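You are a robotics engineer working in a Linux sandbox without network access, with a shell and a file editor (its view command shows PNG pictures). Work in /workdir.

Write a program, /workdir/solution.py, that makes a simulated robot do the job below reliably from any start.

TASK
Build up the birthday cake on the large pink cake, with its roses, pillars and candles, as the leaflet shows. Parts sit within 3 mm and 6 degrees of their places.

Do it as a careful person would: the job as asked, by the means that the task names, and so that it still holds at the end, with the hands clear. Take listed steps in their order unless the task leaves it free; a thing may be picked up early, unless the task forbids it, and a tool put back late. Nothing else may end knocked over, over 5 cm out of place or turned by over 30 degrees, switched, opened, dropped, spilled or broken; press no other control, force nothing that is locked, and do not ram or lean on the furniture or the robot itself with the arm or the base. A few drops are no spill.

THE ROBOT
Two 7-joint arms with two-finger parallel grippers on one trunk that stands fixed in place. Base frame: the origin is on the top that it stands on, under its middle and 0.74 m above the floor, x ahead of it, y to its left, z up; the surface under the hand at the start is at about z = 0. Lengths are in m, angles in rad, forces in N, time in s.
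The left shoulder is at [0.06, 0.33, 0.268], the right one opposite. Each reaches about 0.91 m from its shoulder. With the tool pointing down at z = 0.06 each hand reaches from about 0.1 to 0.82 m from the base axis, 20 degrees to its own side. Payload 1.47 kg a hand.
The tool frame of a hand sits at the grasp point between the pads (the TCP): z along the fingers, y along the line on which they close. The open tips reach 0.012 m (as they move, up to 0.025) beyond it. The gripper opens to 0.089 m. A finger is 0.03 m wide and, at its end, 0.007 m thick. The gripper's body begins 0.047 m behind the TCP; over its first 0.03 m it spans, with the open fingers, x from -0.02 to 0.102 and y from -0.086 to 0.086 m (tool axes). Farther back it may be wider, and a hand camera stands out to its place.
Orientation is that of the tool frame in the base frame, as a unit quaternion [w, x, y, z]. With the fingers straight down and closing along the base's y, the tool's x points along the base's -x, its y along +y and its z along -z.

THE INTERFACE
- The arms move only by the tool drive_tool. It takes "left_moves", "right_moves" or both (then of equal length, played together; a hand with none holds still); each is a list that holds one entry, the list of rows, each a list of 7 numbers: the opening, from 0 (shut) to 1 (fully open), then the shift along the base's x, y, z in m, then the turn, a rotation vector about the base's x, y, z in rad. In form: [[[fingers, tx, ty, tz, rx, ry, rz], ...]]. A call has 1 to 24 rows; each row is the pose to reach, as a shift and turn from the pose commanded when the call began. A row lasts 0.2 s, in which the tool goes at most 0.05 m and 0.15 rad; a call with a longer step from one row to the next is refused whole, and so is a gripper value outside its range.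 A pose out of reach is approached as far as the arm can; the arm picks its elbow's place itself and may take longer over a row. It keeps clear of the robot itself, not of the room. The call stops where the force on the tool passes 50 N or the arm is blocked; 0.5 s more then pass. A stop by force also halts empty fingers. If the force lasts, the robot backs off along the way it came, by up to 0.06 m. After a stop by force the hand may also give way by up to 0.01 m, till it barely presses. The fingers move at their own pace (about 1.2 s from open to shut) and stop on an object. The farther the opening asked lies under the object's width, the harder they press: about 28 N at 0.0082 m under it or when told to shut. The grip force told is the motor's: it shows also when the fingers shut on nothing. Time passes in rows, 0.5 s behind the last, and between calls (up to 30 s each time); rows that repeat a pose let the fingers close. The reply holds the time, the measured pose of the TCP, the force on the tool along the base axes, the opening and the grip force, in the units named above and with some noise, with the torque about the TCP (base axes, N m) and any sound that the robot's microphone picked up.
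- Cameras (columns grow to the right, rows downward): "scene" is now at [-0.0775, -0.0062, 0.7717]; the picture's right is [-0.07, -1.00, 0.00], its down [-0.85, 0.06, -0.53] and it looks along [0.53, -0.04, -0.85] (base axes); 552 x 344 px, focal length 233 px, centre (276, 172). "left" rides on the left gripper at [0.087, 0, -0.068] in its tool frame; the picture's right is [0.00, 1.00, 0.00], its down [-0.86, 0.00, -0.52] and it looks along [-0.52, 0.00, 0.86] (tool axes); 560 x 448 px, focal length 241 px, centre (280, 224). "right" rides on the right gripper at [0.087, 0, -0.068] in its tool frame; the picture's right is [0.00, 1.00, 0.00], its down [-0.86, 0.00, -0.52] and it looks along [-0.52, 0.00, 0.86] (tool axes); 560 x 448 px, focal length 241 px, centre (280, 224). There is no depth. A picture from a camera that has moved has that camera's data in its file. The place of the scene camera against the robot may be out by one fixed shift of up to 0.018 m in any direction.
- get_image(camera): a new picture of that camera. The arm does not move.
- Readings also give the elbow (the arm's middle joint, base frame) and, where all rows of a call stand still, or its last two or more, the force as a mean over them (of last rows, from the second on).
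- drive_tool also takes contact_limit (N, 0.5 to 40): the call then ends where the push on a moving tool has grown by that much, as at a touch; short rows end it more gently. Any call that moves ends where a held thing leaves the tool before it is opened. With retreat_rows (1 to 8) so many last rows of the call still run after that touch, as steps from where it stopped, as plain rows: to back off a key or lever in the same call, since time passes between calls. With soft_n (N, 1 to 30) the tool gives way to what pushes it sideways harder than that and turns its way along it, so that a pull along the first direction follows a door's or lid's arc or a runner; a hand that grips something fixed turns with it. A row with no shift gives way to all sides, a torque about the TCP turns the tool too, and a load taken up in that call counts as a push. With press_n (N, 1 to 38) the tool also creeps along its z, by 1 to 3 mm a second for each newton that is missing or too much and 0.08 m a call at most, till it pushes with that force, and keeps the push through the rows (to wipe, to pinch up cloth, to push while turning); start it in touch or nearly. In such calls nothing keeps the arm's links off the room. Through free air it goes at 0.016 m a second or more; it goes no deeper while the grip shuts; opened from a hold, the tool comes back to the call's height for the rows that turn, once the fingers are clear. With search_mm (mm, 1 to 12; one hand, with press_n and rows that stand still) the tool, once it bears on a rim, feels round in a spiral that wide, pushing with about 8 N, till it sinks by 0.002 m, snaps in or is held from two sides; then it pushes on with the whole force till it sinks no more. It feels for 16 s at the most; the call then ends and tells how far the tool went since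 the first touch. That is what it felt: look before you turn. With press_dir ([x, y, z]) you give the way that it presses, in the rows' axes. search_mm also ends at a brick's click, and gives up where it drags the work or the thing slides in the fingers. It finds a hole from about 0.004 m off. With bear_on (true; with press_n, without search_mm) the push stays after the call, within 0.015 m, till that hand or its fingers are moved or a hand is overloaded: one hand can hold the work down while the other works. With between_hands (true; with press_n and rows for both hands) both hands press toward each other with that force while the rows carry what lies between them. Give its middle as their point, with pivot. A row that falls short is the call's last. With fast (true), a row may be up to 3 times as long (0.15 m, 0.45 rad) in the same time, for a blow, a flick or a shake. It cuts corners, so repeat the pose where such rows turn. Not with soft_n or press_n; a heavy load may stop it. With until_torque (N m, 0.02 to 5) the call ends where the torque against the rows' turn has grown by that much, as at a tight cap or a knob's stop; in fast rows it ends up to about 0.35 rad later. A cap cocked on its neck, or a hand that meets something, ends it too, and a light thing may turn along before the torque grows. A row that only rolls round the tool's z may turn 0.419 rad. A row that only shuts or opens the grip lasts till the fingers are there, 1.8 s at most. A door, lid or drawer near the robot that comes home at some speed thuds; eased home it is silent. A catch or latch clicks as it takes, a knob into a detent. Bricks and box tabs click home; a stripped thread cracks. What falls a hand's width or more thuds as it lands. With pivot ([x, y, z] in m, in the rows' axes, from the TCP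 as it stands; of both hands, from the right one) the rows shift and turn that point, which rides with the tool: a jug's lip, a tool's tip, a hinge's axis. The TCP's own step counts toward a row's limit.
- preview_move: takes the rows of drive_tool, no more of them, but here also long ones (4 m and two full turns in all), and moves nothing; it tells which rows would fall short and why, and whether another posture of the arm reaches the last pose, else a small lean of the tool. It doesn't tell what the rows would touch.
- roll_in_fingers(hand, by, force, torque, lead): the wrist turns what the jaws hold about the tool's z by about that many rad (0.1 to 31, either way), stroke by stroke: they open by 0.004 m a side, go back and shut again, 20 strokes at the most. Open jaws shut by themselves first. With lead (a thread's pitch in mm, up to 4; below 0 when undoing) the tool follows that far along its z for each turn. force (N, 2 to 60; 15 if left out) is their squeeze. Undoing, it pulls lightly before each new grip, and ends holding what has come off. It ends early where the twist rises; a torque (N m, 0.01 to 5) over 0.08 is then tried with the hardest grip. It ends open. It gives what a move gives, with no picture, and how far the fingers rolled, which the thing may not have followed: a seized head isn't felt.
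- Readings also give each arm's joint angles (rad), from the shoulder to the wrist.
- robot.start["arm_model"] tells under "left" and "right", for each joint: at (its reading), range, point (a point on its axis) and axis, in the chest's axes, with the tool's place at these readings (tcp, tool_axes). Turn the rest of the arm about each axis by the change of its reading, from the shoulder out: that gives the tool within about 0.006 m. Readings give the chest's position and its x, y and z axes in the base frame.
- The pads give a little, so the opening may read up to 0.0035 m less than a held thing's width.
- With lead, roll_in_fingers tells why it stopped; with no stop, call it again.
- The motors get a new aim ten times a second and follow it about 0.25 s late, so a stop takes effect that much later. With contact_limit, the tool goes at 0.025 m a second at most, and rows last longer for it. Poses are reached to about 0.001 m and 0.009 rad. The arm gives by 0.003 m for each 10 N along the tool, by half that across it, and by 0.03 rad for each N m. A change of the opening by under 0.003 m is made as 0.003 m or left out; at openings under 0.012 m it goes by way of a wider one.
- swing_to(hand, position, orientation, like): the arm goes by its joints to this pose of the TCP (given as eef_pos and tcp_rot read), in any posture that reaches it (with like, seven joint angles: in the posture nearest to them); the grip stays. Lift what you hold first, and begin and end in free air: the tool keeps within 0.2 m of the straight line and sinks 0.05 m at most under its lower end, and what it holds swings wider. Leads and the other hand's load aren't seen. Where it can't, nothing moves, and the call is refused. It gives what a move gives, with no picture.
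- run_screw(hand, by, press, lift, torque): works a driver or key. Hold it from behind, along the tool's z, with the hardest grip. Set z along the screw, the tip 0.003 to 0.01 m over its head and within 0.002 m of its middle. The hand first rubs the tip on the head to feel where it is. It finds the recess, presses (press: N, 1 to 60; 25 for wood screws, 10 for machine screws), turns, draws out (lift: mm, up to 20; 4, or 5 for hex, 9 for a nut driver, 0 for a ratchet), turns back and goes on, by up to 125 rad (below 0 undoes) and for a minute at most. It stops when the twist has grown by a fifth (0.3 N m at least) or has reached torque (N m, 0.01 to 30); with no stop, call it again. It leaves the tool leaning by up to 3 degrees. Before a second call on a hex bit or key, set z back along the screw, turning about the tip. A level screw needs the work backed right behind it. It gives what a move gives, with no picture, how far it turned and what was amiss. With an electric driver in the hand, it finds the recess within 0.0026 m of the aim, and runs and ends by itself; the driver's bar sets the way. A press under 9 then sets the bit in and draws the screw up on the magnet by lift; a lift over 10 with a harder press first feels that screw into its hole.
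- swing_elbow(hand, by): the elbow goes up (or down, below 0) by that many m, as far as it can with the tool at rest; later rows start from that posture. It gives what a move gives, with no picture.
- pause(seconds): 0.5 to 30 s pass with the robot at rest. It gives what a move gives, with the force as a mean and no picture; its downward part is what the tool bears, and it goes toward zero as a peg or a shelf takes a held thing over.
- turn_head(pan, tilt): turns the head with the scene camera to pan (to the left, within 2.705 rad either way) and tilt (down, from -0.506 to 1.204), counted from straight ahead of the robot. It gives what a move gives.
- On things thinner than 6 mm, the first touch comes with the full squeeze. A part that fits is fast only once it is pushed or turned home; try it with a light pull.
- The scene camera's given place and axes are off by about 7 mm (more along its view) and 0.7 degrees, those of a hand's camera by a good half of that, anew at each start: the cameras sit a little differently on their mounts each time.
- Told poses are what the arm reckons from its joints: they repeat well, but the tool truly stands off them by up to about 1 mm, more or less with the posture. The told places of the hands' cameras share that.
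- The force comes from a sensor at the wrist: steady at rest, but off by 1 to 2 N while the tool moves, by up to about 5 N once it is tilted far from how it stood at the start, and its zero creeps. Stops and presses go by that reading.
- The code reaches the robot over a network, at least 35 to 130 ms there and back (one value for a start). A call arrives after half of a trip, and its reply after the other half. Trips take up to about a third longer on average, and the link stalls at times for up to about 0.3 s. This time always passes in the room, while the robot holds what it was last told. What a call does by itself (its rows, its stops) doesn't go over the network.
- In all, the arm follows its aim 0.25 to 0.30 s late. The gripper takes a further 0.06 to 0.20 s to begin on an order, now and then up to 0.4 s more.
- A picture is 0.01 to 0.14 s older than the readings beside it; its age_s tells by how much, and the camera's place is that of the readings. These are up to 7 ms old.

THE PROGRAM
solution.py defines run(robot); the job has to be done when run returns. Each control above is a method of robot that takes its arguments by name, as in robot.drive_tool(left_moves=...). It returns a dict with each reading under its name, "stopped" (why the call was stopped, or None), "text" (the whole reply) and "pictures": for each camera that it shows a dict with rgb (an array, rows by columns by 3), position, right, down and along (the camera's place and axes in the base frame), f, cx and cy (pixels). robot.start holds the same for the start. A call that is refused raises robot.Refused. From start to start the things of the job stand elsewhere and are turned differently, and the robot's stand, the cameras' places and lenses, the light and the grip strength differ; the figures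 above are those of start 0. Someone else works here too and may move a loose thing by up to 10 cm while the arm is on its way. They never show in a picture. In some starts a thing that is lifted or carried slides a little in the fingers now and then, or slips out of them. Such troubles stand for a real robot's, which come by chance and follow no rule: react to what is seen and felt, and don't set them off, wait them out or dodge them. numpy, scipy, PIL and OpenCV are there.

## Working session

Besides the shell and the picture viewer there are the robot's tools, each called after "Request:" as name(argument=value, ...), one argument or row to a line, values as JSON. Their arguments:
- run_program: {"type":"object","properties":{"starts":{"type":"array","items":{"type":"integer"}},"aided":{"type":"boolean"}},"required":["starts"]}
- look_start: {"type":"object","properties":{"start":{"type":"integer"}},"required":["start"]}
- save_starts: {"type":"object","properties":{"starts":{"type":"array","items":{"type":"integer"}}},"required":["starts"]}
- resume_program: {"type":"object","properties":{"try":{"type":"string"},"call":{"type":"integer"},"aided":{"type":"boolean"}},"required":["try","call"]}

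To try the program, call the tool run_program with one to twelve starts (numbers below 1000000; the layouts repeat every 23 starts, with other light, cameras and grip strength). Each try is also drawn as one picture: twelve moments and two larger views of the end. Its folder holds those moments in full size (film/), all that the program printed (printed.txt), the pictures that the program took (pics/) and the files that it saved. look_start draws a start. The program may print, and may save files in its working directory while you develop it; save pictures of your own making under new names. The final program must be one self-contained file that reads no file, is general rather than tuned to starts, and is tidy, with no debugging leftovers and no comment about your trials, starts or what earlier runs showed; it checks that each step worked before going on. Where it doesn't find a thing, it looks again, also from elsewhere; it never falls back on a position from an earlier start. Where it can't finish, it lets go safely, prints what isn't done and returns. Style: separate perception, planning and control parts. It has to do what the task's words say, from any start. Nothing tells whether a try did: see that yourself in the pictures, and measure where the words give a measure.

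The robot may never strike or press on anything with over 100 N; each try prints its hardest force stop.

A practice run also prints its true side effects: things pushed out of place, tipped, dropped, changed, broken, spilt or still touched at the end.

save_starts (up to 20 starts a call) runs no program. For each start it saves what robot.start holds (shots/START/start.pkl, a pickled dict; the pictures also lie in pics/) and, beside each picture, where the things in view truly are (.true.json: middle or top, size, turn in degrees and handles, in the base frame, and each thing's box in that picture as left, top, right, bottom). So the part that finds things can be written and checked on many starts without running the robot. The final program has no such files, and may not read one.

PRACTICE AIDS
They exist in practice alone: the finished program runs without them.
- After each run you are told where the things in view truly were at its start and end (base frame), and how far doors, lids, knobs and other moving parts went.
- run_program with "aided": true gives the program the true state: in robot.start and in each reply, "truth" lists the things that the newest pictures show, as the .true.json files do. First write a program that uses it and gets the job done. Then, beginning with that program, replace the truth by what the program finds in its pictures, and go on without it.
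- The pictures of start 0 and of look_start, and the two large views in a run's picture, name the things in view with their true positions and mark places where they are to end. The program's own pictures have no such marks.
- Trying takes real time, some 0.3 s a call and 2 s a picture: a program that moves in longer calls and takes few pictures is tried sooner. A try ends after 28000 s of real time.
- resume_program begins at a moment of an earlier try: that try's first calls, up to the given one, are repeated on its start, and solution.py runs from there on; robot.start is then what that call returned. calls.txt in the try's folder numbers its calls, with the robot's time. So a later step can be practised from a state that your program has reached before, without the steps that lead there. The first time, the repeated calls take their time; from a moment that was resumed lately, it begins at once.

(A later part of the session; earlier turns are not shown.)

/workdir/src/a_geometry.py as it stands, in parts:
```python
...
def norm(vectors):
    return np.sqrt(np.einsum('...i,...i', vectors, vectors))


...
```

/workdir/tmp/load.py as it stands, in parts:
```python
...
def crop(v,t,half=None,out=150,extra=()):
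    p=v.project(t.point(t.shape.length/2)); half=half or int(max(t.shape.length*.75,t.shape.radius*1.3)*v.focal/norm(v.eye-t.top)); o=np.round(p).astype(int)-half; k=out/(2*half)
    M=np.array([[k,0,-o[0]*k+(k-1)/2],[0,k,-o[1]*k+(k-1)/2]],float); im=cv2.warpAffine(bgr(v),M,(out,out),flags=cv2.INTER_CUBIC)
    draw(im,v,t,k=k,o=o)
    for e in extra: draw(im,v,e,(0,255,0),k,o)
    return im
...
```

Request:
run_program(
  starts=[20,21,22,46,55,60,70,74,79,88,95,100],
  aided=false,
)

```text
start 20: the program ran to its end; ended at 1354 s after 904 calls; force stops 0; side effects: none; picture: runs/027_start20/film.png
truly, at the start (base frame, m): large pink cake middle [0.465, -0.038, 0.049], turned 134.0 degrees; spiked cake pillar middle [0.76, -0.235, 0.021], turned 40.0 degrees; spiked cake pillar middle [0.668, -0.333, 0.022], turned -46.0 degrees; spiked cake pillar middle [0.559, -0.349, 0.022], turned 44.0 degrees; spiked cake pillar middle [0.678, -0.484, 0.011], turned -65.0 degrees; red sugar rose middle [0.5, -0.226, 0.029], turned 69.0 degrees; yellow sugar rose middle [0.691, -0.394, 0.029], turned -126.0 degrees; red sugar rose middle [0.728, -0.113, 0.029], turned 152.0 degrees; yellow sugar rose middle [0.525, -0.312, 0.029], turned -146.0 degrees; red sugar rose middle [0.651, -0.25, 0.029], turned 116.0 degrees; yellow sugar rose middle [0.633, -0.088, 0.029], turned 149.0 degrees; separator plate middle [0.597, -0.175, 0.03], turned 134.0 degrees; small white cake middle [0.22, 0.128, 0.066], turned 134.0 degrees; gold candle holder middle [0.636, 0.012, 0.017], turned -49.0 degrees; blue twist candle middle [0.398, 0.196, 0.039], turned 134.0 degrees; gold candle holder middle [0.601, 0.051, 0.017], turned 121.0 degrees
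truly, at the end (base frame, m): large pink cake middle [0.465, -0.038, 0.049], turned 134.0 degrees; spiked cake pillar middle [0.465, -0.078, 0.101], turned -99.0 degrees; spiked cake pillar middle [0.466, 0.002, 0.101], turned 7.0 degrees; spiked cake pillar middle [0.505, -0.039, 0.101], turned -84.0 degrees; red sugar rose middle [0.538, -0.02, 0.086], turned -150.0 degrees; yellow sugar rose middle [0.517, -0.092, 0.086], turned 1.0 degrees; red sugar rose middle [0.413, 0.016, 0.086], turned -152.0 degrees; red sugar rose middle [0.444, -0.11, 0.086], turned 163.0 degrees; yellow sugar rose middle [0.485, 0.034, 0.086], turned 75.0 degrees; small white cake middle [0.466, -0.039, 0.17], turned 136.0 degrees; blue twist candle middle [0.496, -0.038, 0.229], turned -158.0 degrees; gold candle holder middle [0.467, -0.009, 0.196], turned 150.0 degrees; gold candle holder middle [0.496, -0.038, 0.196], turned -177.0 degrees; blue twist candle middle [0.467, -0.009, 0.229], turned 67.0 degrees; gold candle holder middle [0.467, -0.069, 0.196], turned -173.0 degrees; blue twist candle middle [0.467, -0.069, 0.229], turned -113.0 degrees
The cake is built.

start 21: the program ran to its end; ended at 1273 s after 898 calls; force stops 0; side effects: none; picture: runs/027_start21/film.png
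truly, at the start (base frame, m): large pink cake middle [0.462, -0.034, 0.049], turned 136.0 degrees; spiked cake pillar middle [0.698, -0.271, 0.022], turned 3.0 degrees; spiked cake pillar middle [0.521, -0.309, 0.036], turned 147.0 degrees; spiked cake pillar middle [0.665, -0.331, 0.022], turned 40.0 degrees; spiked cake pillar middle [0.781, -0.369, 0.011], turned -91.0 degrees; red sugar rose middle [0.649, -0.052, 0.029], turned 34.0 degrees; yellow sugar rose middle [0.658, -0.101, 0.029], turned -132.0 degrees; red sugar rose middle [0.768, -0.114, 0.019], turned -105.0 degrees; yellow sugar rose middle [0.717, -0.08, 0.029], turned 97.0 degrees; red sugar rose middle [0.846, -0.195, 0.019], turned -31.0 degrees; yellow sugar rose middle [0.499, -0.223, 0.029], turned -170.0 degrees; separator plate middle [0.598, -0.167, 0.03], turned 136.0 degrees; small white cake middle [0.212, 0.125, 0.066], turned 136.0 degrees; gold candle holder middle [0.272, -0.054, 0.027], turned -173.0 degrees; blue twist candle middle [0.388, 0.198, 0.039], turned 136.0 degrees; gold candle holder middle [0.548, 0.084, 0.027], turned 82.0 degrees
truly, at the end (base frame, m): large pink cake middle [0.462, -0.034, 0.049], turned 136.0 degrees; spiked cake pillar middle [0.501, -0.034, 0.101], turned 126.0 degrees; spiked cake pillar middle [0.461, 0.005, 0.101], turned 128.0 degrees; red sugar rose middle [0.534, -0.014, 0.086], turned -87.0 degrees; yellow sugar rose middle [0.39, -0.055, 0.086], turned -22.0 degrees; red sugar rose middle [0.408, 0.018, 0.086], turned -45.0 degrees; yellow sugar rose middle [0.515, -0.086, 0.086], turned 78.0 degrees; red sugar rose middle [0.443, -0.107, 0.086], turned -3.0 degrees; yellow sugar rose middle [0.481, 0.038, 0.086], turned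 -172.0 degrees; small white cake middle [0.462, -0.035, 0.17], turned 136.0 degrees; gold candle holder middle [0.463, -0.064, 0.196], turned -21.0 degrees; blue twist candle middle [0.493, -0.034, 0.229], turned -140.0 degrees; gold candle holder middle [0.461, -0.005, 0.196], turned -81.0 degrees; blue twist candle middle [0.431, -0.035, 0.229], turned -111.0 degrees; gold candle holder middle [0.493, -0.034, 0.196], turned -64.0 degrees; blue twist candle middle [0.462, -0.006, 0.229], turned 68.0 degrees
The cake is built.

start 22: the program ran to its end; ended at 1700 s after 1144 calls; force stops 0; side effects: none; picture: runs/027_start22/film.png
truly, at the start (base frame, m): large pink cake middle [0.489, -0.004, 0.049], turned -42.0 degrees; spiked cake pillar middle [0.852, -0.31, 0.011], turned 155.0 degrees; spiked cake pillar middle [0.635, -0.29, 0.021], turned 118.0 degrees; spiked cake pillar middle [0.677, -0.027, 0.036], turned 35.0 degrees; spiked cake pillar middle [0.552, -0.361, 0.013], turned 145.0 degrees; red sugar rose middle [0.716, -0.33, 0.029], turned -81.0 degrees; yellow sugar rose middle [0.699, -0.271, 0.029], turned 7.0 degrees; red sugar rose middle [0.832, -0.182, 0.019], turned 10.0 degrees; yellow sugar rose middle [0.728, -0.181, 0.024], turned -18.0 degrees; red sugar rose middle [0.641, -0.063, 0.029], turned 128.0 degrees; yellow sugar rose middle [0.482, -0.372, 0.011], turned 129.0 degrees; separator plate middle [0.598, -0.166, 0.03], turned 135.0 degrees; small white cake middle [0.216, 0.131, 0.066], turned 135.0 degrees; gold candle holder middle [0.265, -0.021, 0.027], turned 97.0 degrees; blue twist candle middle [0.392, 0.202, 0.039], turned 135.0 degrees; gold candle holder middle [0.279, -0.065,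 0.017], turned -59.0 degrees
truly, at the end (base frame, m): large pink cake middle [0.489, -0.004, 0.049], turned -42.0 degrees; spiked cake pillar middle [0.529, -0.002, 0.101], turned 130.0 degrees; spiked cake pillar middle [0.449, -0.006, 0.101], turned -73.0 degrees; spiked cake pillar middle [0.488, 0.036, 0.101], turned 147.0 degrees; red sugar rose middle [0.418, -0.027, 0.086], turned 176.0 degrees; yellow sugar rose middle [0.474, -0.078, 0.086], turned 53.0 degrees; red sugar rose middle [0.504, 0.069, 0.086], turned 123.0 degrees; yellow sugar rose middle [0.434, 0.046, 0.086], turned 130.0 degrees; red sugar rose middle [0.545, -0.055, 0.086], turned 5.0 degrees; yellow sugar rose middle [0.561, 0.019, 0.086], turned 155.0 degrees; small white cake middle [0.489, -0.004, 0.17], turned 139.0 degrees; gold candle holder middle [0.487, 0.025, 0.196], turned 66.0 degrees; blue twist candle middle [0.491, -0.033, 0.229], turned 101.0 degrees; gold candle holder middle [0.519, -0.002, 0.196], turned -73.0 degrees; blue twist candle middle [0.459, -0.006, 0.229], turned 178.0 degrees; gold candle holder middle [0.459, -0.006, 0.196], turned 27.0 degrees
The cake is built.

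start 46: the program ran to its end; ended at 1233 s after 842 calls; force stops 0; side effects: none; picture: runs/027_start46/film.png
truly, at the start (base frame, m): large pink cake middle [0.456, -0.016, 0.049], turned 134.0 degrees; spiked cake pillar middle [0.681, -0.339, 0.021], turned 29.0 degrees; spiked cake pillar middle [0.679, -0.394, 0.036], turned 171.0 degrees; spiked cake pillar middle [0.6, -0.216, 0.021], turned -135.0 degrees; spiked cake pillar middle [0.489, -0.196, 0.021], turned -62.0 degrees; red sugar rose middle [0.602, 0.039, 0.029], turned -90.0 degrees; yellow sugar rose middle [0.756, -0.119, 0.029], turned -81.0 degrees; red sugar rose middle [0.691, -0.298, 0.029], turned -112.0 degrees; yellow sugar rose middle [0.753, -0.299, 0.029], turned -87.0 degrees; red sugar rose middle [0.42, -0.187, 0.029], turned -119.0 degrees; yellow sugar rose middle [0.82, -0.173, 0.019], turned 124.0 degrees; separator plate middle [0.662, -0.074, 0.03], turned 43.0 degrees; small white cake middle [0.213, 0.153, 0.066], turned 134.0 degrees; gold candle holder middle [0.575, 0.068, 0.027], turned 122.0 degrees; blue twist candle middle [0.392, 0.219, 0.039], turned 134.0 degrees; gold candle holder middle [0.264, -0.017, 0.027], turned -87.0 degrees
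truly, at the end (base frame, m): large pink cake middle [0.456, -0.016, 0.049], turned 134.0 degrees; spiked cake pillar middle [0.416, -0.015, 0.101], turned 58.0 degrees; spiked cake pillar middle [0.457, 0.024, 0.101], turned -9.0 degrees; spiked cake pillar middle [0.497, -0.017, 0.101], turned -114.0 degrees; red sugar rose middle [0.435, -0.088, 0.086], turned -143.0 degrees; yellow sugar rose middle [0.478, 0.056, 0.086], turned -7.0 degrees; red sugar rose middle [0.405, 0.039, 0.086], turned 176.0 degrees; yellow sugar rose middle [0.383, -0.033, 0.086], turned 129.0 degrees; red sugar rose middle [0.529, 0.002, 0.086], turned -16.0 degrees; yellow sugar rose middle [0.508, -0.07, 0.086], turned -146.0 degrees; small white cake middle [0.457, -0.016, 0.17], turned 133.0 degrees; gold candle holder middle [0.487, -0.016, 0.196], turned -36.0 degrees; blue twist candle middle [0.487, -0.016, 0.229], turned 170.0 degrees; gold candle holder middle [0.455, -0.045, 0.196], turned -1.0 degrees; blue twist candle middle [0.457, 0.014, 0.229], turned -174.0 degrees; gold candle holder middle [0.457, 0.014, 0.196], turned -85.0 degrees
The cake is built.

start 55: the program ran to its end; ended at 1281 s after 859 calls; force stops 0; side effects: none; picture: runs/027_start55/film.png
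truly, at the start (base frame, m): large pink cake middle [0.463, -0.032, 0.049], turned 135.0 degrees; spiked cake pillar middle [0.64, -0.078, 0.022], turned 151.0 degrees; spiked cake pillar middle [0.567, -0.204, 0.022], turned -58.0 degrees; spiked cake pillar middle [0.711, -0.161, 0.021], turned -133.0 degrees; spiked cake pillar middle [0.751, -0.207, 0.021], turned 54.0 degrees; red sugar rose middle [0.856, -0.215, 0.029], turned 148.0 degrees; yellow sugar rose middle [0.568, 0.09, 0.019], turned -74.0 degrees; red sugar rose middle [0.627, -0.239, 0.029], turned 180.0 degrees; yellow sugar rose middle [0.764, -0.261, 0.031], turned 135.0 degrees; red sugar rose middle [0.815, -0.256, 0.029], turned -105.0 degrees; yellow sugar rose middle [0.394, -0.172, 0.029], turned -69.0 degrees; separator plate middle [0.727, -0.377, 0.025], turned -74.0 degrees; small white cake middle [0.216, 0.131, 0.066], turned 135.0 degrees; gold candle holder middle [0.315, 0.077, 0.027], turned 45.0 degrees; blue twist candle middle [0.392, 0.202, 0.039], turned 135.0 degrees; gold candle holder middle [0.301, 0.003, 0.027], turned -74.0 degrees
truly, at the end (base frame, m): large pink cake middle [0.463, -0.032, 0.049], turned 135.0 degrees; spiked cake pillar middle [0.463, 0.008, 0.101], turned -53.0 degrees; spiked cake pillar middle [0.503, -0.032, 0.101], turned 175.0 degrees; red sugar rose middle [0.41, 0.021, 0.086], turned -109.0 degrees; yellow sugar rose middle [0.482, 0.041, 0.086], turned -105.0 degrees; red sugar rose middle [0.444, -0.104, 0.086], turned -125.0 degrees; yellow sugar rose middle [0.516, -0.085, 0.086], turned 107.0 degrees; red sugar rose middle [0.536, -0.012, 0.086], turned 45.0 degrees; yellow sugar rose middle [0.391, -0.051, 0.086], turned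 -16.0 degrees; small white cake middle [0.464, -0.031, 0.17], turned 134.0 degrees; gold candle holder middle [0.493, -0.032, 0.196], turned 20.0 degrees; blue twist candle middle [0.493, -0.031, 0.229], turned -158.0 degrees; gold candle holder middle [0.465, -0.001, 0.196], turned -97.0 degrees; blue twist candle middle [0.464, -0.061, 0.229], turned 67.0 degrees; gold candle holder middle [0.433, -0.031, 0.196], turned 36.0 degrees; blue twist candle middle [0.465, -0.001, 0.229], turned 82.0 degrees
The cake is built.

start 60: the program ran to its end; ended at 1257 s after 872 calls; force stops 0; side effects: none; picture: runs/027_start60/film.png
truly, at the start (base frame, m): large pink cake middle [0.455, -0.001, 0.049], turned 49.0 degrees; spiked cake pillar middle [0.531, -0.358, 0.011], turned -155.0 degrees; spiked cake pillar middle [0.708, -0.266, 0.021], turned -161.0 degrees; spiked cake pillar middle [0.678, -0.076, 0.021], turned 83.0 degrees; spiked cake pillar middle [0.747, -0.346, 0.019], turned 29.0 degrees; red sugar rose middle [0.844, -0.208, 0.029], turned -79.0 degrees; yellow sugar rose middle [0.633, -0.045, 0.029], turned -34.0 degrees; red sugar rose middle [0.652, -0.414, 0.029], turned 13.0 degrees; yellow sugar rose middle [0.783, -0.246, 0.025], turned -33.0 degrees; red sugar rose middle [0.615, -0.302, 0.029], turned -62.0 degrees; yellow sugar rose middle [0.395, -0.173, 0.029], turned 168.0 degrees; separator plate middle [0.595, -0.167, 0.03], turned 135.0 degrees; small white cake middle [0.213, 0.13, 0.066], turned 135.0 degrees; gold candle holder middle [0.431, 0.214, 0.017], turned 179.0 degrees; blue twist candle middle [0.39, 0.201, 0.039], turned 135.0 degrees; blue twist candle middle [0.354, 0.236, 0.039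], turned 135.0 degrees
truly, at the end (base frame, m): large pink cake middle [0.455, -0.001, 0.049], turned 49.0 degrees; spiked cake pillar middle [0.452, 0.039, 0.101], turned -2.0 degrees; spiked cake pillar middle [0.495, 0.003, 0.101], turned 155.0 degrees; yellow sugar rose middle [0.43, 0.07, 0.086], turned -51.0 degrees; red sugar rose middle [0.382, 0.013, 0.086], turned -143.0 degrees; yellow sugar rose middle [0.407, -0.057, 0.086], turned 25.0 degrees; red sugar rose middle [0.504, 0.056, 0.086], turned 3.0 degrees; yellow sugar rose middle [0.529, -0.014, 0.086], turned -83.0 degrees; small white cake middle [0.455, -0.001, 0.17], turned 139.0 degrees; gold candle holder middle [0.453, 0.029, 0.196], turned -179.0 degrees; blue twist candle middle [0.486, 0.002, 0.229], turned -153.0 degrees; gold candle holder middle [0.486, 0.002, 0.196], turned -60.0 degrees; blue twist candle middle [0.425, -0.003, 0.229], turned 180.0 degrees; gold candle holder middle [0.458, -0.031, 0.196], turned -50.0 degrees; blue twist candle middle [0.452, 0.029, 0.229], turned 68.0 degrees; gold candle holder middle [0.425, -0.003, 0.196], turned 7.0 degrees
The cake is built.

start 70: the program ran to its end; ended at 1199 s after 864 calls; force stops 0; side effects: none; picture: runs/027_start70/film.png
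truly, at the start (base frame, m): large pink cake middle [0.463, -0.021, 0.049], turned 134.0 degrees; spiked cake pillar middle [0.545, -0.332, 0.036], turned 128.0 degrees; spiked cake pillar middle [0.637, -0.428, 0.036], turned -59.0 degrees; spiked cake pillar middle [0.773, -0.084, 0.011], turned -137.0 degrees; spiked cake pillar middle [0.651, -0.284, 0.021], turned 132.0 degrees; red sugar rose middle [0.848, -0.246, 0.019], turned -64.0 degrees; yellow sugar rose middle [0.695, -0.067, 0.029], turned -57.0 degrees; red sugar rose middle [0.711, -0.299, 0.029], turned 82.0 degrees; yellow sugar rose middle [0.75, -0.336, 0.019], turned -157.0 degrees; red sugar rose middle [0.496, -0.255, 0.029], turned -143.0 degrees; yellow sugar rose middle [0.416, -0.187, 0.029], turned 101.0 degrees; separator plate middle [0.595, -0.158, 0.03], turned 134.0 degrees; small white cake middle [0.219, 0.146, 0.066], turned 134.0 degrees; gold candle holder middle [0.298, 0.01, 0.027], turned 143.0 degrees; blue twist candle middle [0.397, 0.214, 0.039], turned 134.0 degrees; gold candle holder middle [0.315, 0.068, 0.027], turned 36.0 degrees
truly, at the end (base frame, m): large pink cake middle [0.463, -0.021, 0.049], turned 134.0 degrees; spiked cake pillar middle [0.464, 0.019, 0.101], turned 37.0 degrees; spiked cake pillar middle [0.503, -0.022, 0.101], turned 65.0 degrees; spiked cake pillar middle [0.463, -0.062, 0.101], turned 141.0 degrees; red sugar rose middle [0.411, 0.033, 0.086], turned 51.0 degrees; yellow sugar rose middle [0.39, -0.039, 0.086], turned -53.0 degrees; red sugar rose middle [0.536, -0.003, 0.086], turned 82.0 degrees; yellow sugar rose middle [0.515, -0.075, 0.086], turned 165.0 degrees; red sugar rose middle [0.443, -0.093, 0.086], turned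 -137.0 degrees; yellow sugar rose middle [0.484, 0.051, 0.086], turned -165.0 degrees; small white cake middle [0.463, -0.021, 0.17], turned 133.0 degrees; gold candle holder middle [0.462, -0.051, 0.196], turned 148.0 degrees; blue twist candle middle [0.464, 0.009, 0.229], turned 109.0 degrees; gold candle holder middle [0.492, -0.023, 0.196], turned 47.0 degrees; blue twist candle middle [0.432, -0.021, 0.229], turned 170.0 degrees; gold candle holder middle [0.433, -0.02, 0.196], turned 122.0 degrees
The cake is built.

start 74: the program ran to its end; ended at 1296 s after 904 calls; force stops 0; side effects: none; picture: runs/027_start74/film.png
truly, at the start (base frame, m): large pink cake middle [0.466, -0.041, 0.049], turned 135.0 degrees; spiked cake pillar middle [0.653, -0.27, 0.022], turned -107.0 degrees; spiked cake pillar middle [0.692, -0.072, 0.021], turned 37.0 degrees; spiked cake pillar middle [0.596, -0.256, 0.022], turned -54.0 degrees; spiked cake pillar middle [0.475, -0.296, 0.011], turned -147.0 degrees; red sugar rose middle [0.726, -0.339, 0.029], turned 93.0 degrees; yellow sugar rose middle [0.787, -0.143, 0.019], turned 7.0 degrees; red sugar rose middle [0.676, -0.14, 0.021], turned 82.0 degrees; yellow sugar rose middle [0.655, -0.43, 0.029], turned 159.0 degrees; red sugar rose middle [0.691, -0.375, 0.029], turned 88.0 degrees; yellow sugar rose middle [0.738, -0.288, 0.029], turned -49.0 degrees; separator plate middle [0.6, -0.176, 0.03], turned 135.0 degrees; small white cake middle [0.218, 0.122, 0.066], turned 135.0 degrees; gold candle holder middle [0.4, 0.155, 0.027], turned 156.0 degrees; blue twist candle middle [0.395, 0.192, 0.039], turned 135.0 degrees; gold candle holder middle [0.269, -0.035, 0.027], turned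 51.0 degrees
truly, at the end (base frame, m): large pink cake middle [0.466, -0.041, 0.049], turned 135.0 degrees; spiked cake pillar middle [0.465, -0.001, 0.101], turned 157.0 degrees; spiked cake pillar middle [0.506, -0.041, 0.101], turned -112.0 degrees; spiked cake pillar middle [0.465, -0.081, 0.101], turned -108.0 degrees; red sugar rose middle [0.446, -0.114, 0.086], turned 147.0 degrees; yellow sugar rose middle [0.519, -0.094, 0.086], turned 76.0 degrees; red sugar rose middle [0.538, -0.022, 0.086], turned 83.0 degrees; yellow sugar rose middle [0.485, 0.032, 0.086], turned -20.0 degrees; red sugar rose middle [0.412, 0.012, 0.086], turned 167.0 degrees; yellow sugar rose middle [0.394, -0.06, 0.086], turned -150.0 degrees; small white cake middle [0.465, -0.041, 0.17], turned 135.0 degrees; gold candle holder middle [0.495, -0.041, 0.196], turned -21.0 degrees; blue twist candle middle [0.465, -0.011, 0.229], turned 127.0 degrees; gold candle holder middle [0.465, -0.011, 0.196], turned 156.0 degrees; blue twist candle middle [0.435, -0.041, 0.229], turned -113.0 degrees; gold candle holder middle [0.465, -0.071, 0.196], turned -119.0 degrees
The cake is built.

start 79: the program ran to its end; ended at 1429 s after 982 calls; force stops 0; side effects: none; picture: runs/027_start79/film.png
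truly, at the start (base frame, m): large pink cake middle [0.487, -0.033, 0.049], turned 133.0 degrees; spiked cake pillar middle [0.707, -0.434, 0.014], turned 13.0 degrees; spiked cake pillar middle [0.605, -0.253, 0.021], turned -75.0 degrees; spiked cake pillar middle [0.703, -0.063, 0.02], turned 145.0 degrees; spiked cake pillar middle [0.408, -0.178, 0.036], turned -79.0 degrees; red sugar rose middle [0.689, -0.115, 0.029], turned -122.0 degrees; yellow sugar rose middle [0.518, -0.202, 0.029], turned 52.0 degrees; red sugar rose middle [0.737, -0.183, 0.024], turned 25.0 degrees; yellow sugar rose middle [0.671, -0.35, 0.029], turned -41.0 degrees; red sugar rose middle [0.734, -0.354, 0.029], turned -46.0 degrees; yellow sugar rose middle [0.739, -0.324, 0.029], turned 4.0 degrees; separator plate middle [0.617, -0.173, 0.03], turned 133.0 degrees; small white cake middle [0.246, 0.139, 0.066], turned 133.0 degrees; gold candle holder middle [0.26, -0.119, 0.008], turned 134.0 degrees; blue twist candle middle [0.426, 0.202, 0.039], turned 133.0 degrees; gold candle holder middle [0.442, 0.181, 0.027], turned 38.0 degrees
truly, at the end (base frame, m): large pink cake middle [0.488, -0.034, 0.049], turned 133.0 degrees; spiked cake pillar middle [0.486, -0.074, 0.101], turned -8.0 degrees; spiked cake pillar middle [0.528, -0.035, 0.101], turned 35.0 degrees; spiked cake pillar middle [0.49, 0.007, 0.101], turned -9.0 degrees; red sugar rose middle [0.465, -0.105, 0.086], turned -147.0 degrees; yellow sugar rose middle [0.414, -0.049, 0.086], turned 72.0 degrees; red sugar rose middle [0.437, 0.022, 0.086], turned 168.0 degrees; yellow sugar rose middle [0.538, -0.088, 0.086], turned 17.0 degrees; red sugar rose middle [0.56, -0.017, 0.086], turned -102.0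 degrees; yellow sugar rose middle [0.51, 0.039, 0.086], turned 50.0 degrees; small white cake middle [0.489, -0.034, 0.17], turned 131.0 degrees; gold candle holder middle [0.518, -0.036, 0.196], turned 145.0 degrees; blue twist candle middle [0.519, -0.035, 0.228], turned -86.0 degrees; gold candle holder middle [0.49, -0.004, 0.196], turned 133.0 degrees; blue twist candle middle [0.487, -0.064, 0.229], turned 169.0 degrees; gold candle holder middle [0.458, -0.033, 0.196], turned 46.0 degrees
The cake is built.

start 88: the program ran to its end; ended at 1216 s after 846 calls; force stops 0; side effects: none; picture: runs/027_start88/film.png
truly, at the start (base frame, m): large pink cake middle [0.497, 0.161, 0.049], turned 88.0 degrees; spiked cake pillar middle [0.469, -0.227, 0.022], turned 110.0 degrees; spiked cake pillar middle [0.408, -0.285, 0.011], turned 104.0 degrees; spiked cake pillar middle [0.43, -0.153, 0.021], turned -63.0 degrees; spiked cake pillar middle [0.493, -0.157, 0.021], turned -170.0 degrees; red sugar rose middle [0.286, -0.171, 0.011], turned 93.0 degrees; yellow sugar rose middle [0.513, -0.207, 0.028], turned -137.0 degrees; red sugar rose middle [0.656, 0.156, 0.019], turned -120.0 degrees; yellow sugar rose middle [0.613, -0.073, 0.029], turned 174.0 degrees; red sugar rose middle [0.403, 0.002, 0.029], turned 113.0 degrees; yellow sugar rose middle [0.622, -0.181, 0.029], turned -63.0 degrees; separator plate middle [0.491, -0.029, 0.03], turned 88.0 degrees; small white cake middle [0.448, 0.452, 0.066], turned 88.0 degrees; gold candle holder middle [0.459, 0.339, 0.027], turned -143.0 degrees; blue twist candle middle [0.62, 0.371, 0.039], turned 88.0 degrees; gold candle holder middle [0.664, 0.423, 0.017], turned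 51.0 degrees
truly, at the end (base frame, m): large pink cake middle [0.498, 0.161, 0.049], turned 88.0 degrees; spiked cake pillar middle [0.527, 0.188, 0.101], turned 11.0 degrees; spiked cake pillar middle [0.47, 0.19, 0.101], turned 4.0 degrees; red sugar rose middle [0.561, 0.121, 0.086], turned -96.0 degrees; yellow sugar rose middle [0.564, 0.196, 0.086], turned -44.0 degrees; yellow sugar rose middle [0.434, 0.2, 0.086], turned 167.0 degrees; red sugar rose middle [0.501, 0.236, 0.086], turned -22.0 degrees; small white cake middle [0.498, 0.161, 0.17], turned 89.0 degrees; blue twist candle middle [0.52, 0.181, 0.229], turned -131.0 degrees; gold candle holder middle [0.52, 0.181, 0.196], turned -18.0 degrees; blue twist candle middle [0.519, 0.138, 0.229], turned 49.0 degrees; cake leaflet middle [0.172, -0.032, 0.133], turned 88.0 degrees; slate grey cake board middle [0.497, 0.161, 0.023], turned 88.0 degrees
The cake is built.

start 95: the program ran to its end; ended at 1318 s after 890 calls; force stops 0; side effects: none; picture: runs/027_start95/film.png
truly, at the start (base frame, m): large pink cake middle [0.463, -0.032, 0.049], turned 135.0 degrees; spiked cake pillar middle [0.429, -0.236, 0.014], turned -23.0 degrees; spiked cake pillar middle [0.404, -0.177, 0.019], turned 152.0 degrees; spiked cake pillar middle [0.569, -0.234, 0.021], turned 46.0 degrees; spiked cake pillar middle [0.578, -0.368, 0.036], turned -131.0 degrees; red sugar rose middle [0.679, -0.402, 0.029], turned -12.0 degrees; yellow sugar rose middle [0.82, -0.166, 0.019], turned -25.0 degrees; red sugar rose middle [0.761, -0.314, 0.029], turned -71.0 degrees; yellow sugar rose middle [0.631, -0.301, 0.029], turned 85.0 degrees; red sugar rose middle [0.648, -0.007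, 0.029], turned 141.0 degrees; yellow sugar rose middle [0.689, -0.062, 0.029], turned -42.0 degrees; separator plate middle [0.598, -0.166, 0.03], turned 135.0 degrees; small white cake middle [0.216, 0.131, 0.066], turned 135.0 degrees; gold candle holder middle [0.487, 0.142, 0.027], turned 162.0 degrees; blue twist candle middle [0.392, 0.202, 0.039], turned 135.0 degrees; gold candle holder middle [0.18, 0.026, 0.017], turned 130.0 degrees
truly, at the end (base frame, m): large pink cake middle [0.463, -0.032, 0.049], turned 135.0 degrees; spiked cake pillar middle [0.463, 0.009, 0.101], turned -63.0 degrees; spiked cake pillar middle [0.504, -0.032, 0.101], turned 35.0 degrees; red sugar rose middle [0.444, -0.104, 0.086], turned 119.0 degrees; yellow sugar rose middle [0.483, 0.041, 0.086], turned 67.0 degrees; red sugar rose middle [0.41, 0.021, 0.086], turned -42.0 degrees; yellow sugar rose middle [0.391, -0.051, 0.086], turned -5.0 degrees; red sugar rose middle [0.535, -0.012, 0.086], turned 20.0 degrees; small white cake middle [0.463, -0.032, 0.17], turned 134.0 degrees; gold candle holder middle [0.434, -0.032, 0.196], turned 143.0 degrees; blue twist candle middle [0.494, -0.032, 0.229], turned -159.0 degrees; gold candle holder middle [0.463, -0.002, 0.196], turned 132.0 degrees; blue twist candle middle [0.464, -0.062, 0.229], turned 174.0 degrees; gold candle holder middle [0.464, -0.062, 0.196], turned 99.0 degrees; blue twist candle middle [0.434, -0.032, 0.229], turned -114.0 degrees; gold candle holder middle [0.494, -0.032, 0.196], turned -36.0 degrees
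The cake is built.

start 100: the program ran to its end; ended at 1321 s after 893 calls; force stops 0; side effects: none; picture: runs/027_start100/film.png
truly, at the start (base frame, m): large pink cake middle [0.463, -0.032, 0.049], turned 135.0 degrees; spiked cake pillar middle [0.611, -0.394, 0.019], turned -96.0 degrees; spiked cake pillar middle [0.695, -0.33, 0.021], turned 139.0 degrees; spiked cake pillar middle [0.76, -0.457, 0.011], turned 132.0 degrees; spiked cake pillar middle [0.49, -0.204, 0.021], turned -112.0 degrees; red sugar rose middle [0.865, -0.23, 0.019], turned 158.0 degrees; yellow sugar rose middle [0.651, -0.302, 0.029], turned -22.0 degrees; red sugar rose middle [0.73, -0.188, 0.024], turned -74.0 degrees; yellow sugar rose middle [0.701, -0.05, 0.019], turned 97.0 degrees; red sugar rose middle [0.703, -0.266, 0.029], turned -13.0 degrees; yellow sugar rose middle [0.662, -0.228, 0.029], turned 166.0 degrees; separator plate middle [0.598, -0.166, 0.03], turned 135.0 degrees; small white cake middle [0.216, 0.131, 0.066], turned 135.0 degrees; gold candle holder middle [0.337, 0.089, 0.027], turned -152.0 degrees; blue twist candle middle [0.392, 0.202, 0.039], turned 135.0 degrees; gold candle holder middle [0.486, 0.156, 0.027], turned 160.0 degrees
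truly, at the end (base frame, m): large pink cake middle [0.463, -0.032, 0.049], turned 135.0 degrees; spiked cake pillar middle [0.503, -0.032, 0.101], turned -128.0 degrees; spiked cake pillar middle [0.463, 0.008, 0.101], turned -6.0 degrees; spiked cake pillar middle [0.463, -0.072, 0.101], turned -127.0 degrees; red sugar rose middle [0.41, 0.021, 0.086], turned -92.0 degrees; yellow sugar rose middle [0.391, -0.051, 0.086], turned -2.0 degrees; red sugar rose middle [0.536, -0.013, 0.086], turned 8.0 degrees; yellow sugar rose middle [0.516, -0.084, 0.086], turned 154.0 degrees; red sugar rose middle [0.444, -0.104, 0.086], turned 18.0 degrees; yellow sugar rose middle [0.483, 0.041, 0.086], turned -138.0 degrees; small white cake middle [0.464, -0.032, 0.17], turned 133.0 degrees; gold candle holder middle [0.434, -0.032, 0.196], turned -130.0 degrees; blue twist candle middle [0.495, -0.032, 0.229], turned 157.0 degrees; gold candle holder middle [0.463, -0.062, 0.196], turned -42.0 degrees; blue twist candle middle [0.435, -0.032, 0.229], turned -116.0 degrees; gold candle holder middle [0.495, -0.033, 0.196], turned 21.0 degrees
The cake is built.
```

```bash
cd /workdir && ls runs/027_start20 runs/027_start20/film | head -40; python3 -c "
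from PIL import Image
import glob
for f in sorted(glob.glob('runs/027_start20/film/*'))[-3:]+['runs/027_start20/film.png']: print(f,Image.open(f).size)"; cat tmp/t71.py; cmp solution.py tmp/final_v1.py && echo same
```

```text
runs/027_start20:
calls.txt
film
film.png
pics
printed.txt
solution.py

runs/027_start20/film:
00_0s.png
01_35s.png
02_73s.png
03_166s.png
04_233s.png
05_328s.png
06_453s.png
07_622s.png
08_809s.png
09_999s.png
10_1168s.png
11_1354s.png
runs/027_start20/film/09_999s.png (640, 400)
runs/027_start20/film/10_1168s.png (640, 400)
runs/027_start20/film/11_1354s.png (640, 400)
runs/027_start20/film.png (1280, 1000)
exec(open('/workdir/tmp/load.py').read())
import os
for run in sorted(os.path.basename(p) for p in glob.glob(f'/workdir/runs/{sys.argv[1]}_*')):
    if len(sys.argv)>2 and run[9:] not in sys.argv[2:]: continue
    L=[]
    for n in views_of(run)[::-1][:40]:
        for t in upk(f'/workdir/runs/{run}/view{n}.pkl').truth or []:
            if not any(x['name']==t['name'] and norm(np.subtract(x['centre'],t['centre']))<0.02 for x in L): L.append(t)
    big=[t for t in L if 'large pink' in t['name']][0]; c=np.array(big['centre']); yaw=np.radians(big['yaw'])
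    def errs(key,z,r,n,first):
        P=np.array([t['centre'] for t in L if key in t['name'] and abs(t['centre'][2]-z)<.003 and norm(np.subtract(t['centre'],c)[:2])<r+.006]).reshape(-1,3)
        N=c+r*direction(yaw+np.radians(first+360*np.arange(n)/n))
        return np.array([(p-N[norm((N-p)[:,:2]).argmin()])[:2] for p in P]).reshape(-1,2)*1000
    out=[run[9:]]
    for key,z,r,n,first in (('rose',.086,.075,12,0),('pillar',.101,.04,4,45),('separator',.148,0,1,0),('small white',.17,0,1,0),('holder',.196,.03,4,45),('twist',.229,.03,4,45)):
        e=errs(key,z,r,n,first); out.append(f"{key[:4]} {np.round(e.mean(0),1) if len(e) else ''} "+'/'.join('%.1f'%x for x in norm(e)) if key!='rose' else 'rose %.1f'%norm(e).max(initial=0))
    sm=[t for t in L if 'small white' in t['name']][0]
    print(' '.join(out),'dyaw',(sm['yaw']-big['yaw']+45)%90-45, 'tilts',max(t['tilt'] for t in L if t['centre'][2]>.07 and norm(np.subtract(t['centre'],c)[:2])<.1))
same
```

View /workdir/runs/027_start88/film.png

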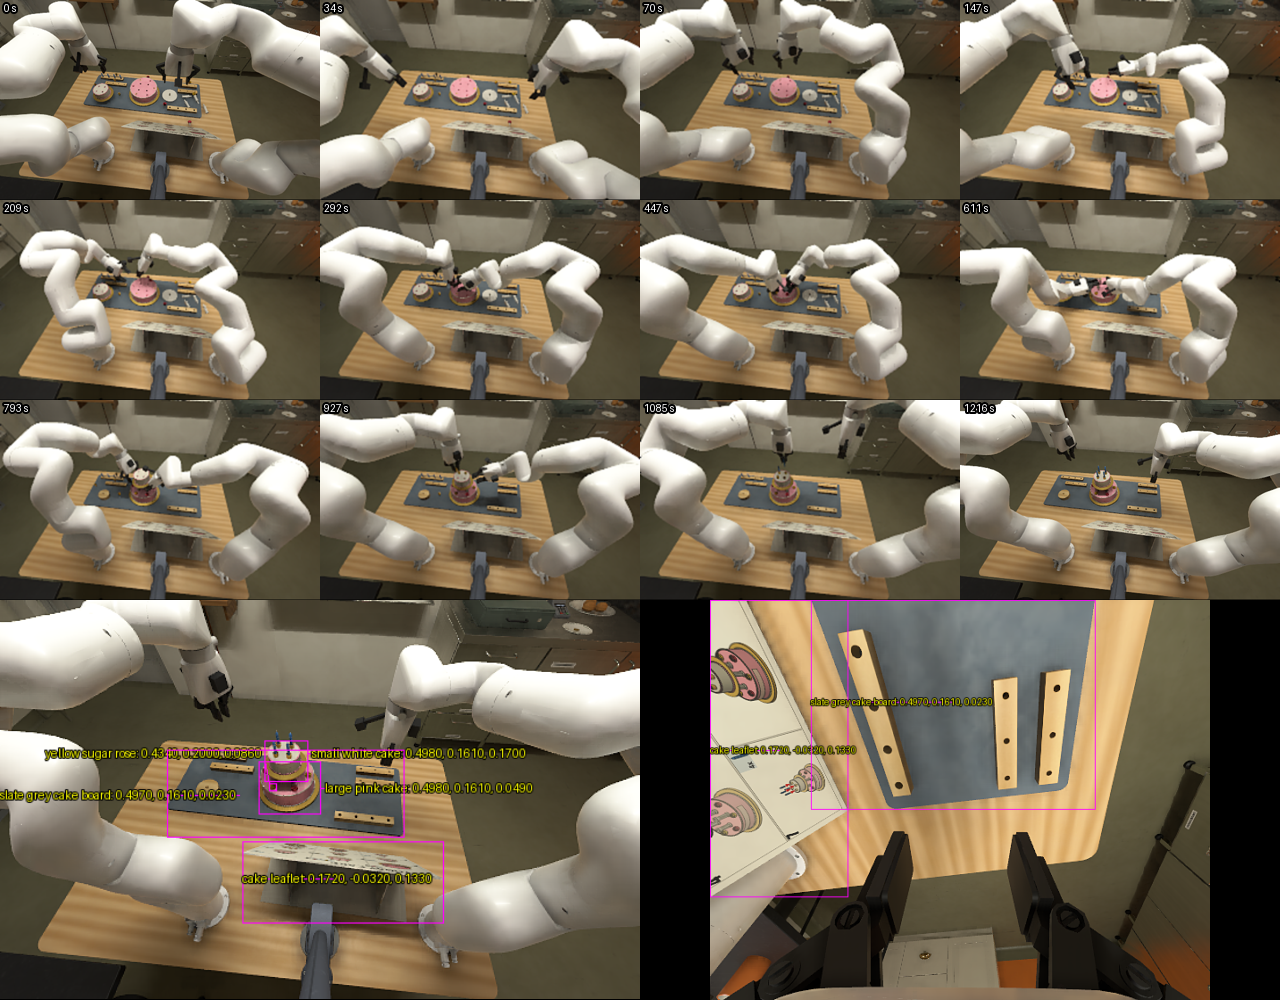

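```bash
cd /workdir && ls runs/027_start20/pics | wc -l; ls runs/027_start20/pics | tail -14; tail -5 runs/027_start20/calls.txt | cut -c1-200; cat runs/027_start20/pics/$(ls runs/027_start20/pics | grep json | tail -1) | head -c 600
```

```text
364
936_left.json
936_left.png
939_right.json
939_right.png
949_left.json
949_left.png
950_right.json
950_right.png
953_right.json
953_right.png
956_right.json
956_right.png
960_left.json
960_left.png
900 1349.1 s swing_to
901 1350.2 s pause
902 1350.2 s get_image
903 1352.2 s swing_to
904 1354.2 s swing_to
{"position": [0.59, 0.0998, 0.2186], "right": [0.5922, -0.7803, 0.2011], "down": [-0.2512, 0.0582, 0.9662], "along": [-0.7656, -0.6227, -0.1615], "f": 240.7, "cx": 280.0, "cy": 224.0, "age_s": 0.022}
```

```bash
cd /workdir && cat > tmp/t80.py <<'E'
import numpy as np
D={
20:((465,-38,134),(466,-39,136),[(465,-78),(466,2),(505,-39)],[(538,-20),(517,-92),(413,16),(444,-110),(485,34)],[(496,-38),(467,-9),(467,-69)]),
21:((462,-34,136),(462,-35,136),[(501,-34),(461,5)],[(534,-14),(390,-55),(408,18),(515,-86),(443,-107),(481,38)],[(463,-64),(493,-34),(461,-5),(431,-35),(462,-6)]),
22:((489,-4,-42),(489,-4,139),[(529,-2),(449,-6),(488,36)],[(418,-27),(474,-78),(504,69),(434,46),(545,-55),(561,19)],[(487,25),(491,-33),(519,-2),(459,-6)]),
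46:((456,-16,134),(457,-16,133),[(416,-15),(457,24),(497,-17)],[(435,-88),(478,56),(405,39),(383,-33),(529,2),(508,-70)],[(487,-16),(455,-45),(457,14)]),
55:((463,-32,135),(464,-31,134),[(463,8),(503,-32)],[(410,21),(482,41),(444,-104),(516,-85),(536,-12),(391,-51)],[(493,-32),(493,-31),(465,-1),(464,-61),(433,-31)]),
60:((455,-1,49),(455,-1,139),[(452,39),(495,3)],[(430,70),(382,13),(407,-57),(504,56),(529,-14)],[(453,29),(486,2),(425,-3),(458,-31),(452,29)]),
70:((463,-21,134),(463,-21,133),[(464,19),(503,-22),(463,-62)],[(411,33),(390,-39),(536,-3),(515,-75),(443,-93),(484,51)],[(462,-51),(464,9),(492,-23),(432,-21),(433,-20)]),
74:((466,-41,135),(465,-41,135),[(465,-1),(506,-41),(465,-81)],[(446,-114),(519,-94),(538,-22),(485,32),(412,12),(394,-60)],[(495,-41),(465,-11),(435,-41),(465,-71)]),
79:((488,-34,133),(489,-34,131),[(486,-74),(528,-35),(490,7)],[(465,-105),(414,-49),(437,22),(538,-88),(560,-17),(510,39)],[(518,-36),(519,-35),(490,-4),(487,-64),(458,-33)]),
88:((498,161,88),(498,161,89),[(527,188),(470,190)],[(561,121),(564,196),(434,200),(501,236)],[(520,181),(519,138)]),
95:((463,-32,135),(463,-32,134),[(463,9),(504,-32)],[(444,-104),(483,41),(410,21),(391,-51),(535,-12)],[(434,-32),(494,-32),(463,-2),(464,-62)]),
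100:((463,-32,135),(464,-32,133),[(503,-32),(463,8),(463,-72)],[(410,21),(391,-51),(536,-13),(516,-84),(444,-104),(483,41)],[(434,-32),(495,-32),(463,-62),(435,-32),(495,-33)])}
for s,(b,sm,pi,ro,ca) in D.items():
    c=np.array(b[:2])
    def e(P,r,n,f):
        a=np.radians(b[2]+f+360*np.arange(n)/n); N=c+r*np.c_[np.cos(a),np.sin(a)]
        return max(np.linalg.norm(N-p,axis=1).min() for p in P)
    print(s,'rose %.1f pillar %.1f small %.1f (%d deg) holder/candle %.1f'%(e(ro,75,12,0),e(pi,40,4,45),np.linalg.norm(c-sm[:2]),(sm[2]-b[2]+45)%90-45,e(ca,30,4,45)))
E
python3 tmp/t80.py
```

```text
20 rose 0.7 pillar 0.7 small 1.4 (2 deg) holder/candle 2.7
21 rose 1.2 pillar 1.2 small 1.0 (0 deg) holder/candle 2.1
22 rose 0.9 pillar 1.1 small 0.0 (1 deg) holder/candle 1.1
46 rose 1.5 pillar 1.1 small 1.0 (-1 deg) holder/candle 1.1
55 rose 0.8 pillar 0.0 small 1.4 (-1 deg) holder/candle 2.2
60 rose 1.4 pillar 1.2 small 0.0 (0 deg) holder/candle 1.4
70 rose 0.7 pillar 1.2 small 0.0 (-1 deg) holder/candle 1.8
74 rose 1.0 pillar 1.0 small 1.0 (0 deg) holder/candle 1.0
79 rose 2.1 pillar 1.2 small 1.0 (-2 deg) holder/candle 1.0
88 rose 0.8 pillar 0.8 small 0.0 (1 deg) holder/candle 1.2
95 rose 0.8 pillar 1.0 small 0.0 (-1 deg) holder/candle 1.0
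100 rose 1.0 pillar 0.0 small 1.0 (-2 deg) holder/candle 2.2
```

```bash
cd /workdir && cat > tmp/t81.py <<'E'
import numpy as np,glob,json,sys
from PIL import Image,ImageDraw
C={20:(465,-38),21:(462,-34),22:(489,-4),46:(456,-16),55:(463,-32),60:(455,-1),70:(463,-21),74:(466,-41),79:(488,-34),88:(498,161),95:(463,-32),100:(463,-32)}
keys=[int(a) for a in sys.argv[1:]]
W=330;H=400
M=Image.new('RGB',(W*6,H*len(keys)//2))
for i,s in enumerate(keys):
    c=np.array([*C[s],160])/1000
    js=sorted(glob.glob(f'runs/027_start{s}/pics/*.json'),key=lambda p:int(p.split('/')[-1].split('_')[0]))[::-1]
    picked=[]
    for p in js[:8]:
        j=json.load(open(p)); R=np.array([j['right'],j['down'],j['along']]); e=np.array(j['position'])
        az=np.arctan2(*(e-c)[1::-1])
        P=np.array([c+[x,y,z] for x in(-.07,.07) for y in(-.07,.07) for z in(-.09,.11)]); q=(P-e)@R.T; uv=q[:,:2]/q[:,2:]*j['f']+[j['cx'],j['cy']]
        picked.append((p,uv,az))
    sel=[picked[0]]
    while len(sel)<3: sel.append(max(picked,key=lambda x:min(abs(np.angle(np.exp(1j*(x[2]-y[2])))) for y in sel)))
    for k,(p,uv,az) in enumerate(sel):
        lo=np.maximum(uv.min(0),0); hi=np.minimum(uv.max(0),[560,448]); im=Image.open(p[:-4]+'png').crop((*lo.astype(int),*hi.astype(int)))
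        f=min(W/im.width,H/im.height); im=im.resize((int(im.width*f),int(im.height*f)),Image.LANCZOS); ImageDraw.Draw(im).text((3,3),f'{s} {p.split("/")[-1][:-5]}',fill='yellow')
        M.paste(im,(W*(3*(i%2)+k),H*(i//2)))
M.save('tmp/m.png')
E
python3 tmp/t81.py 20 21 22 46 55 60 && cp tmp/m.png tmp/m2.png && python3 tmp/t81.py 70 74 79 88 95 100
```

```text
(no output)
```

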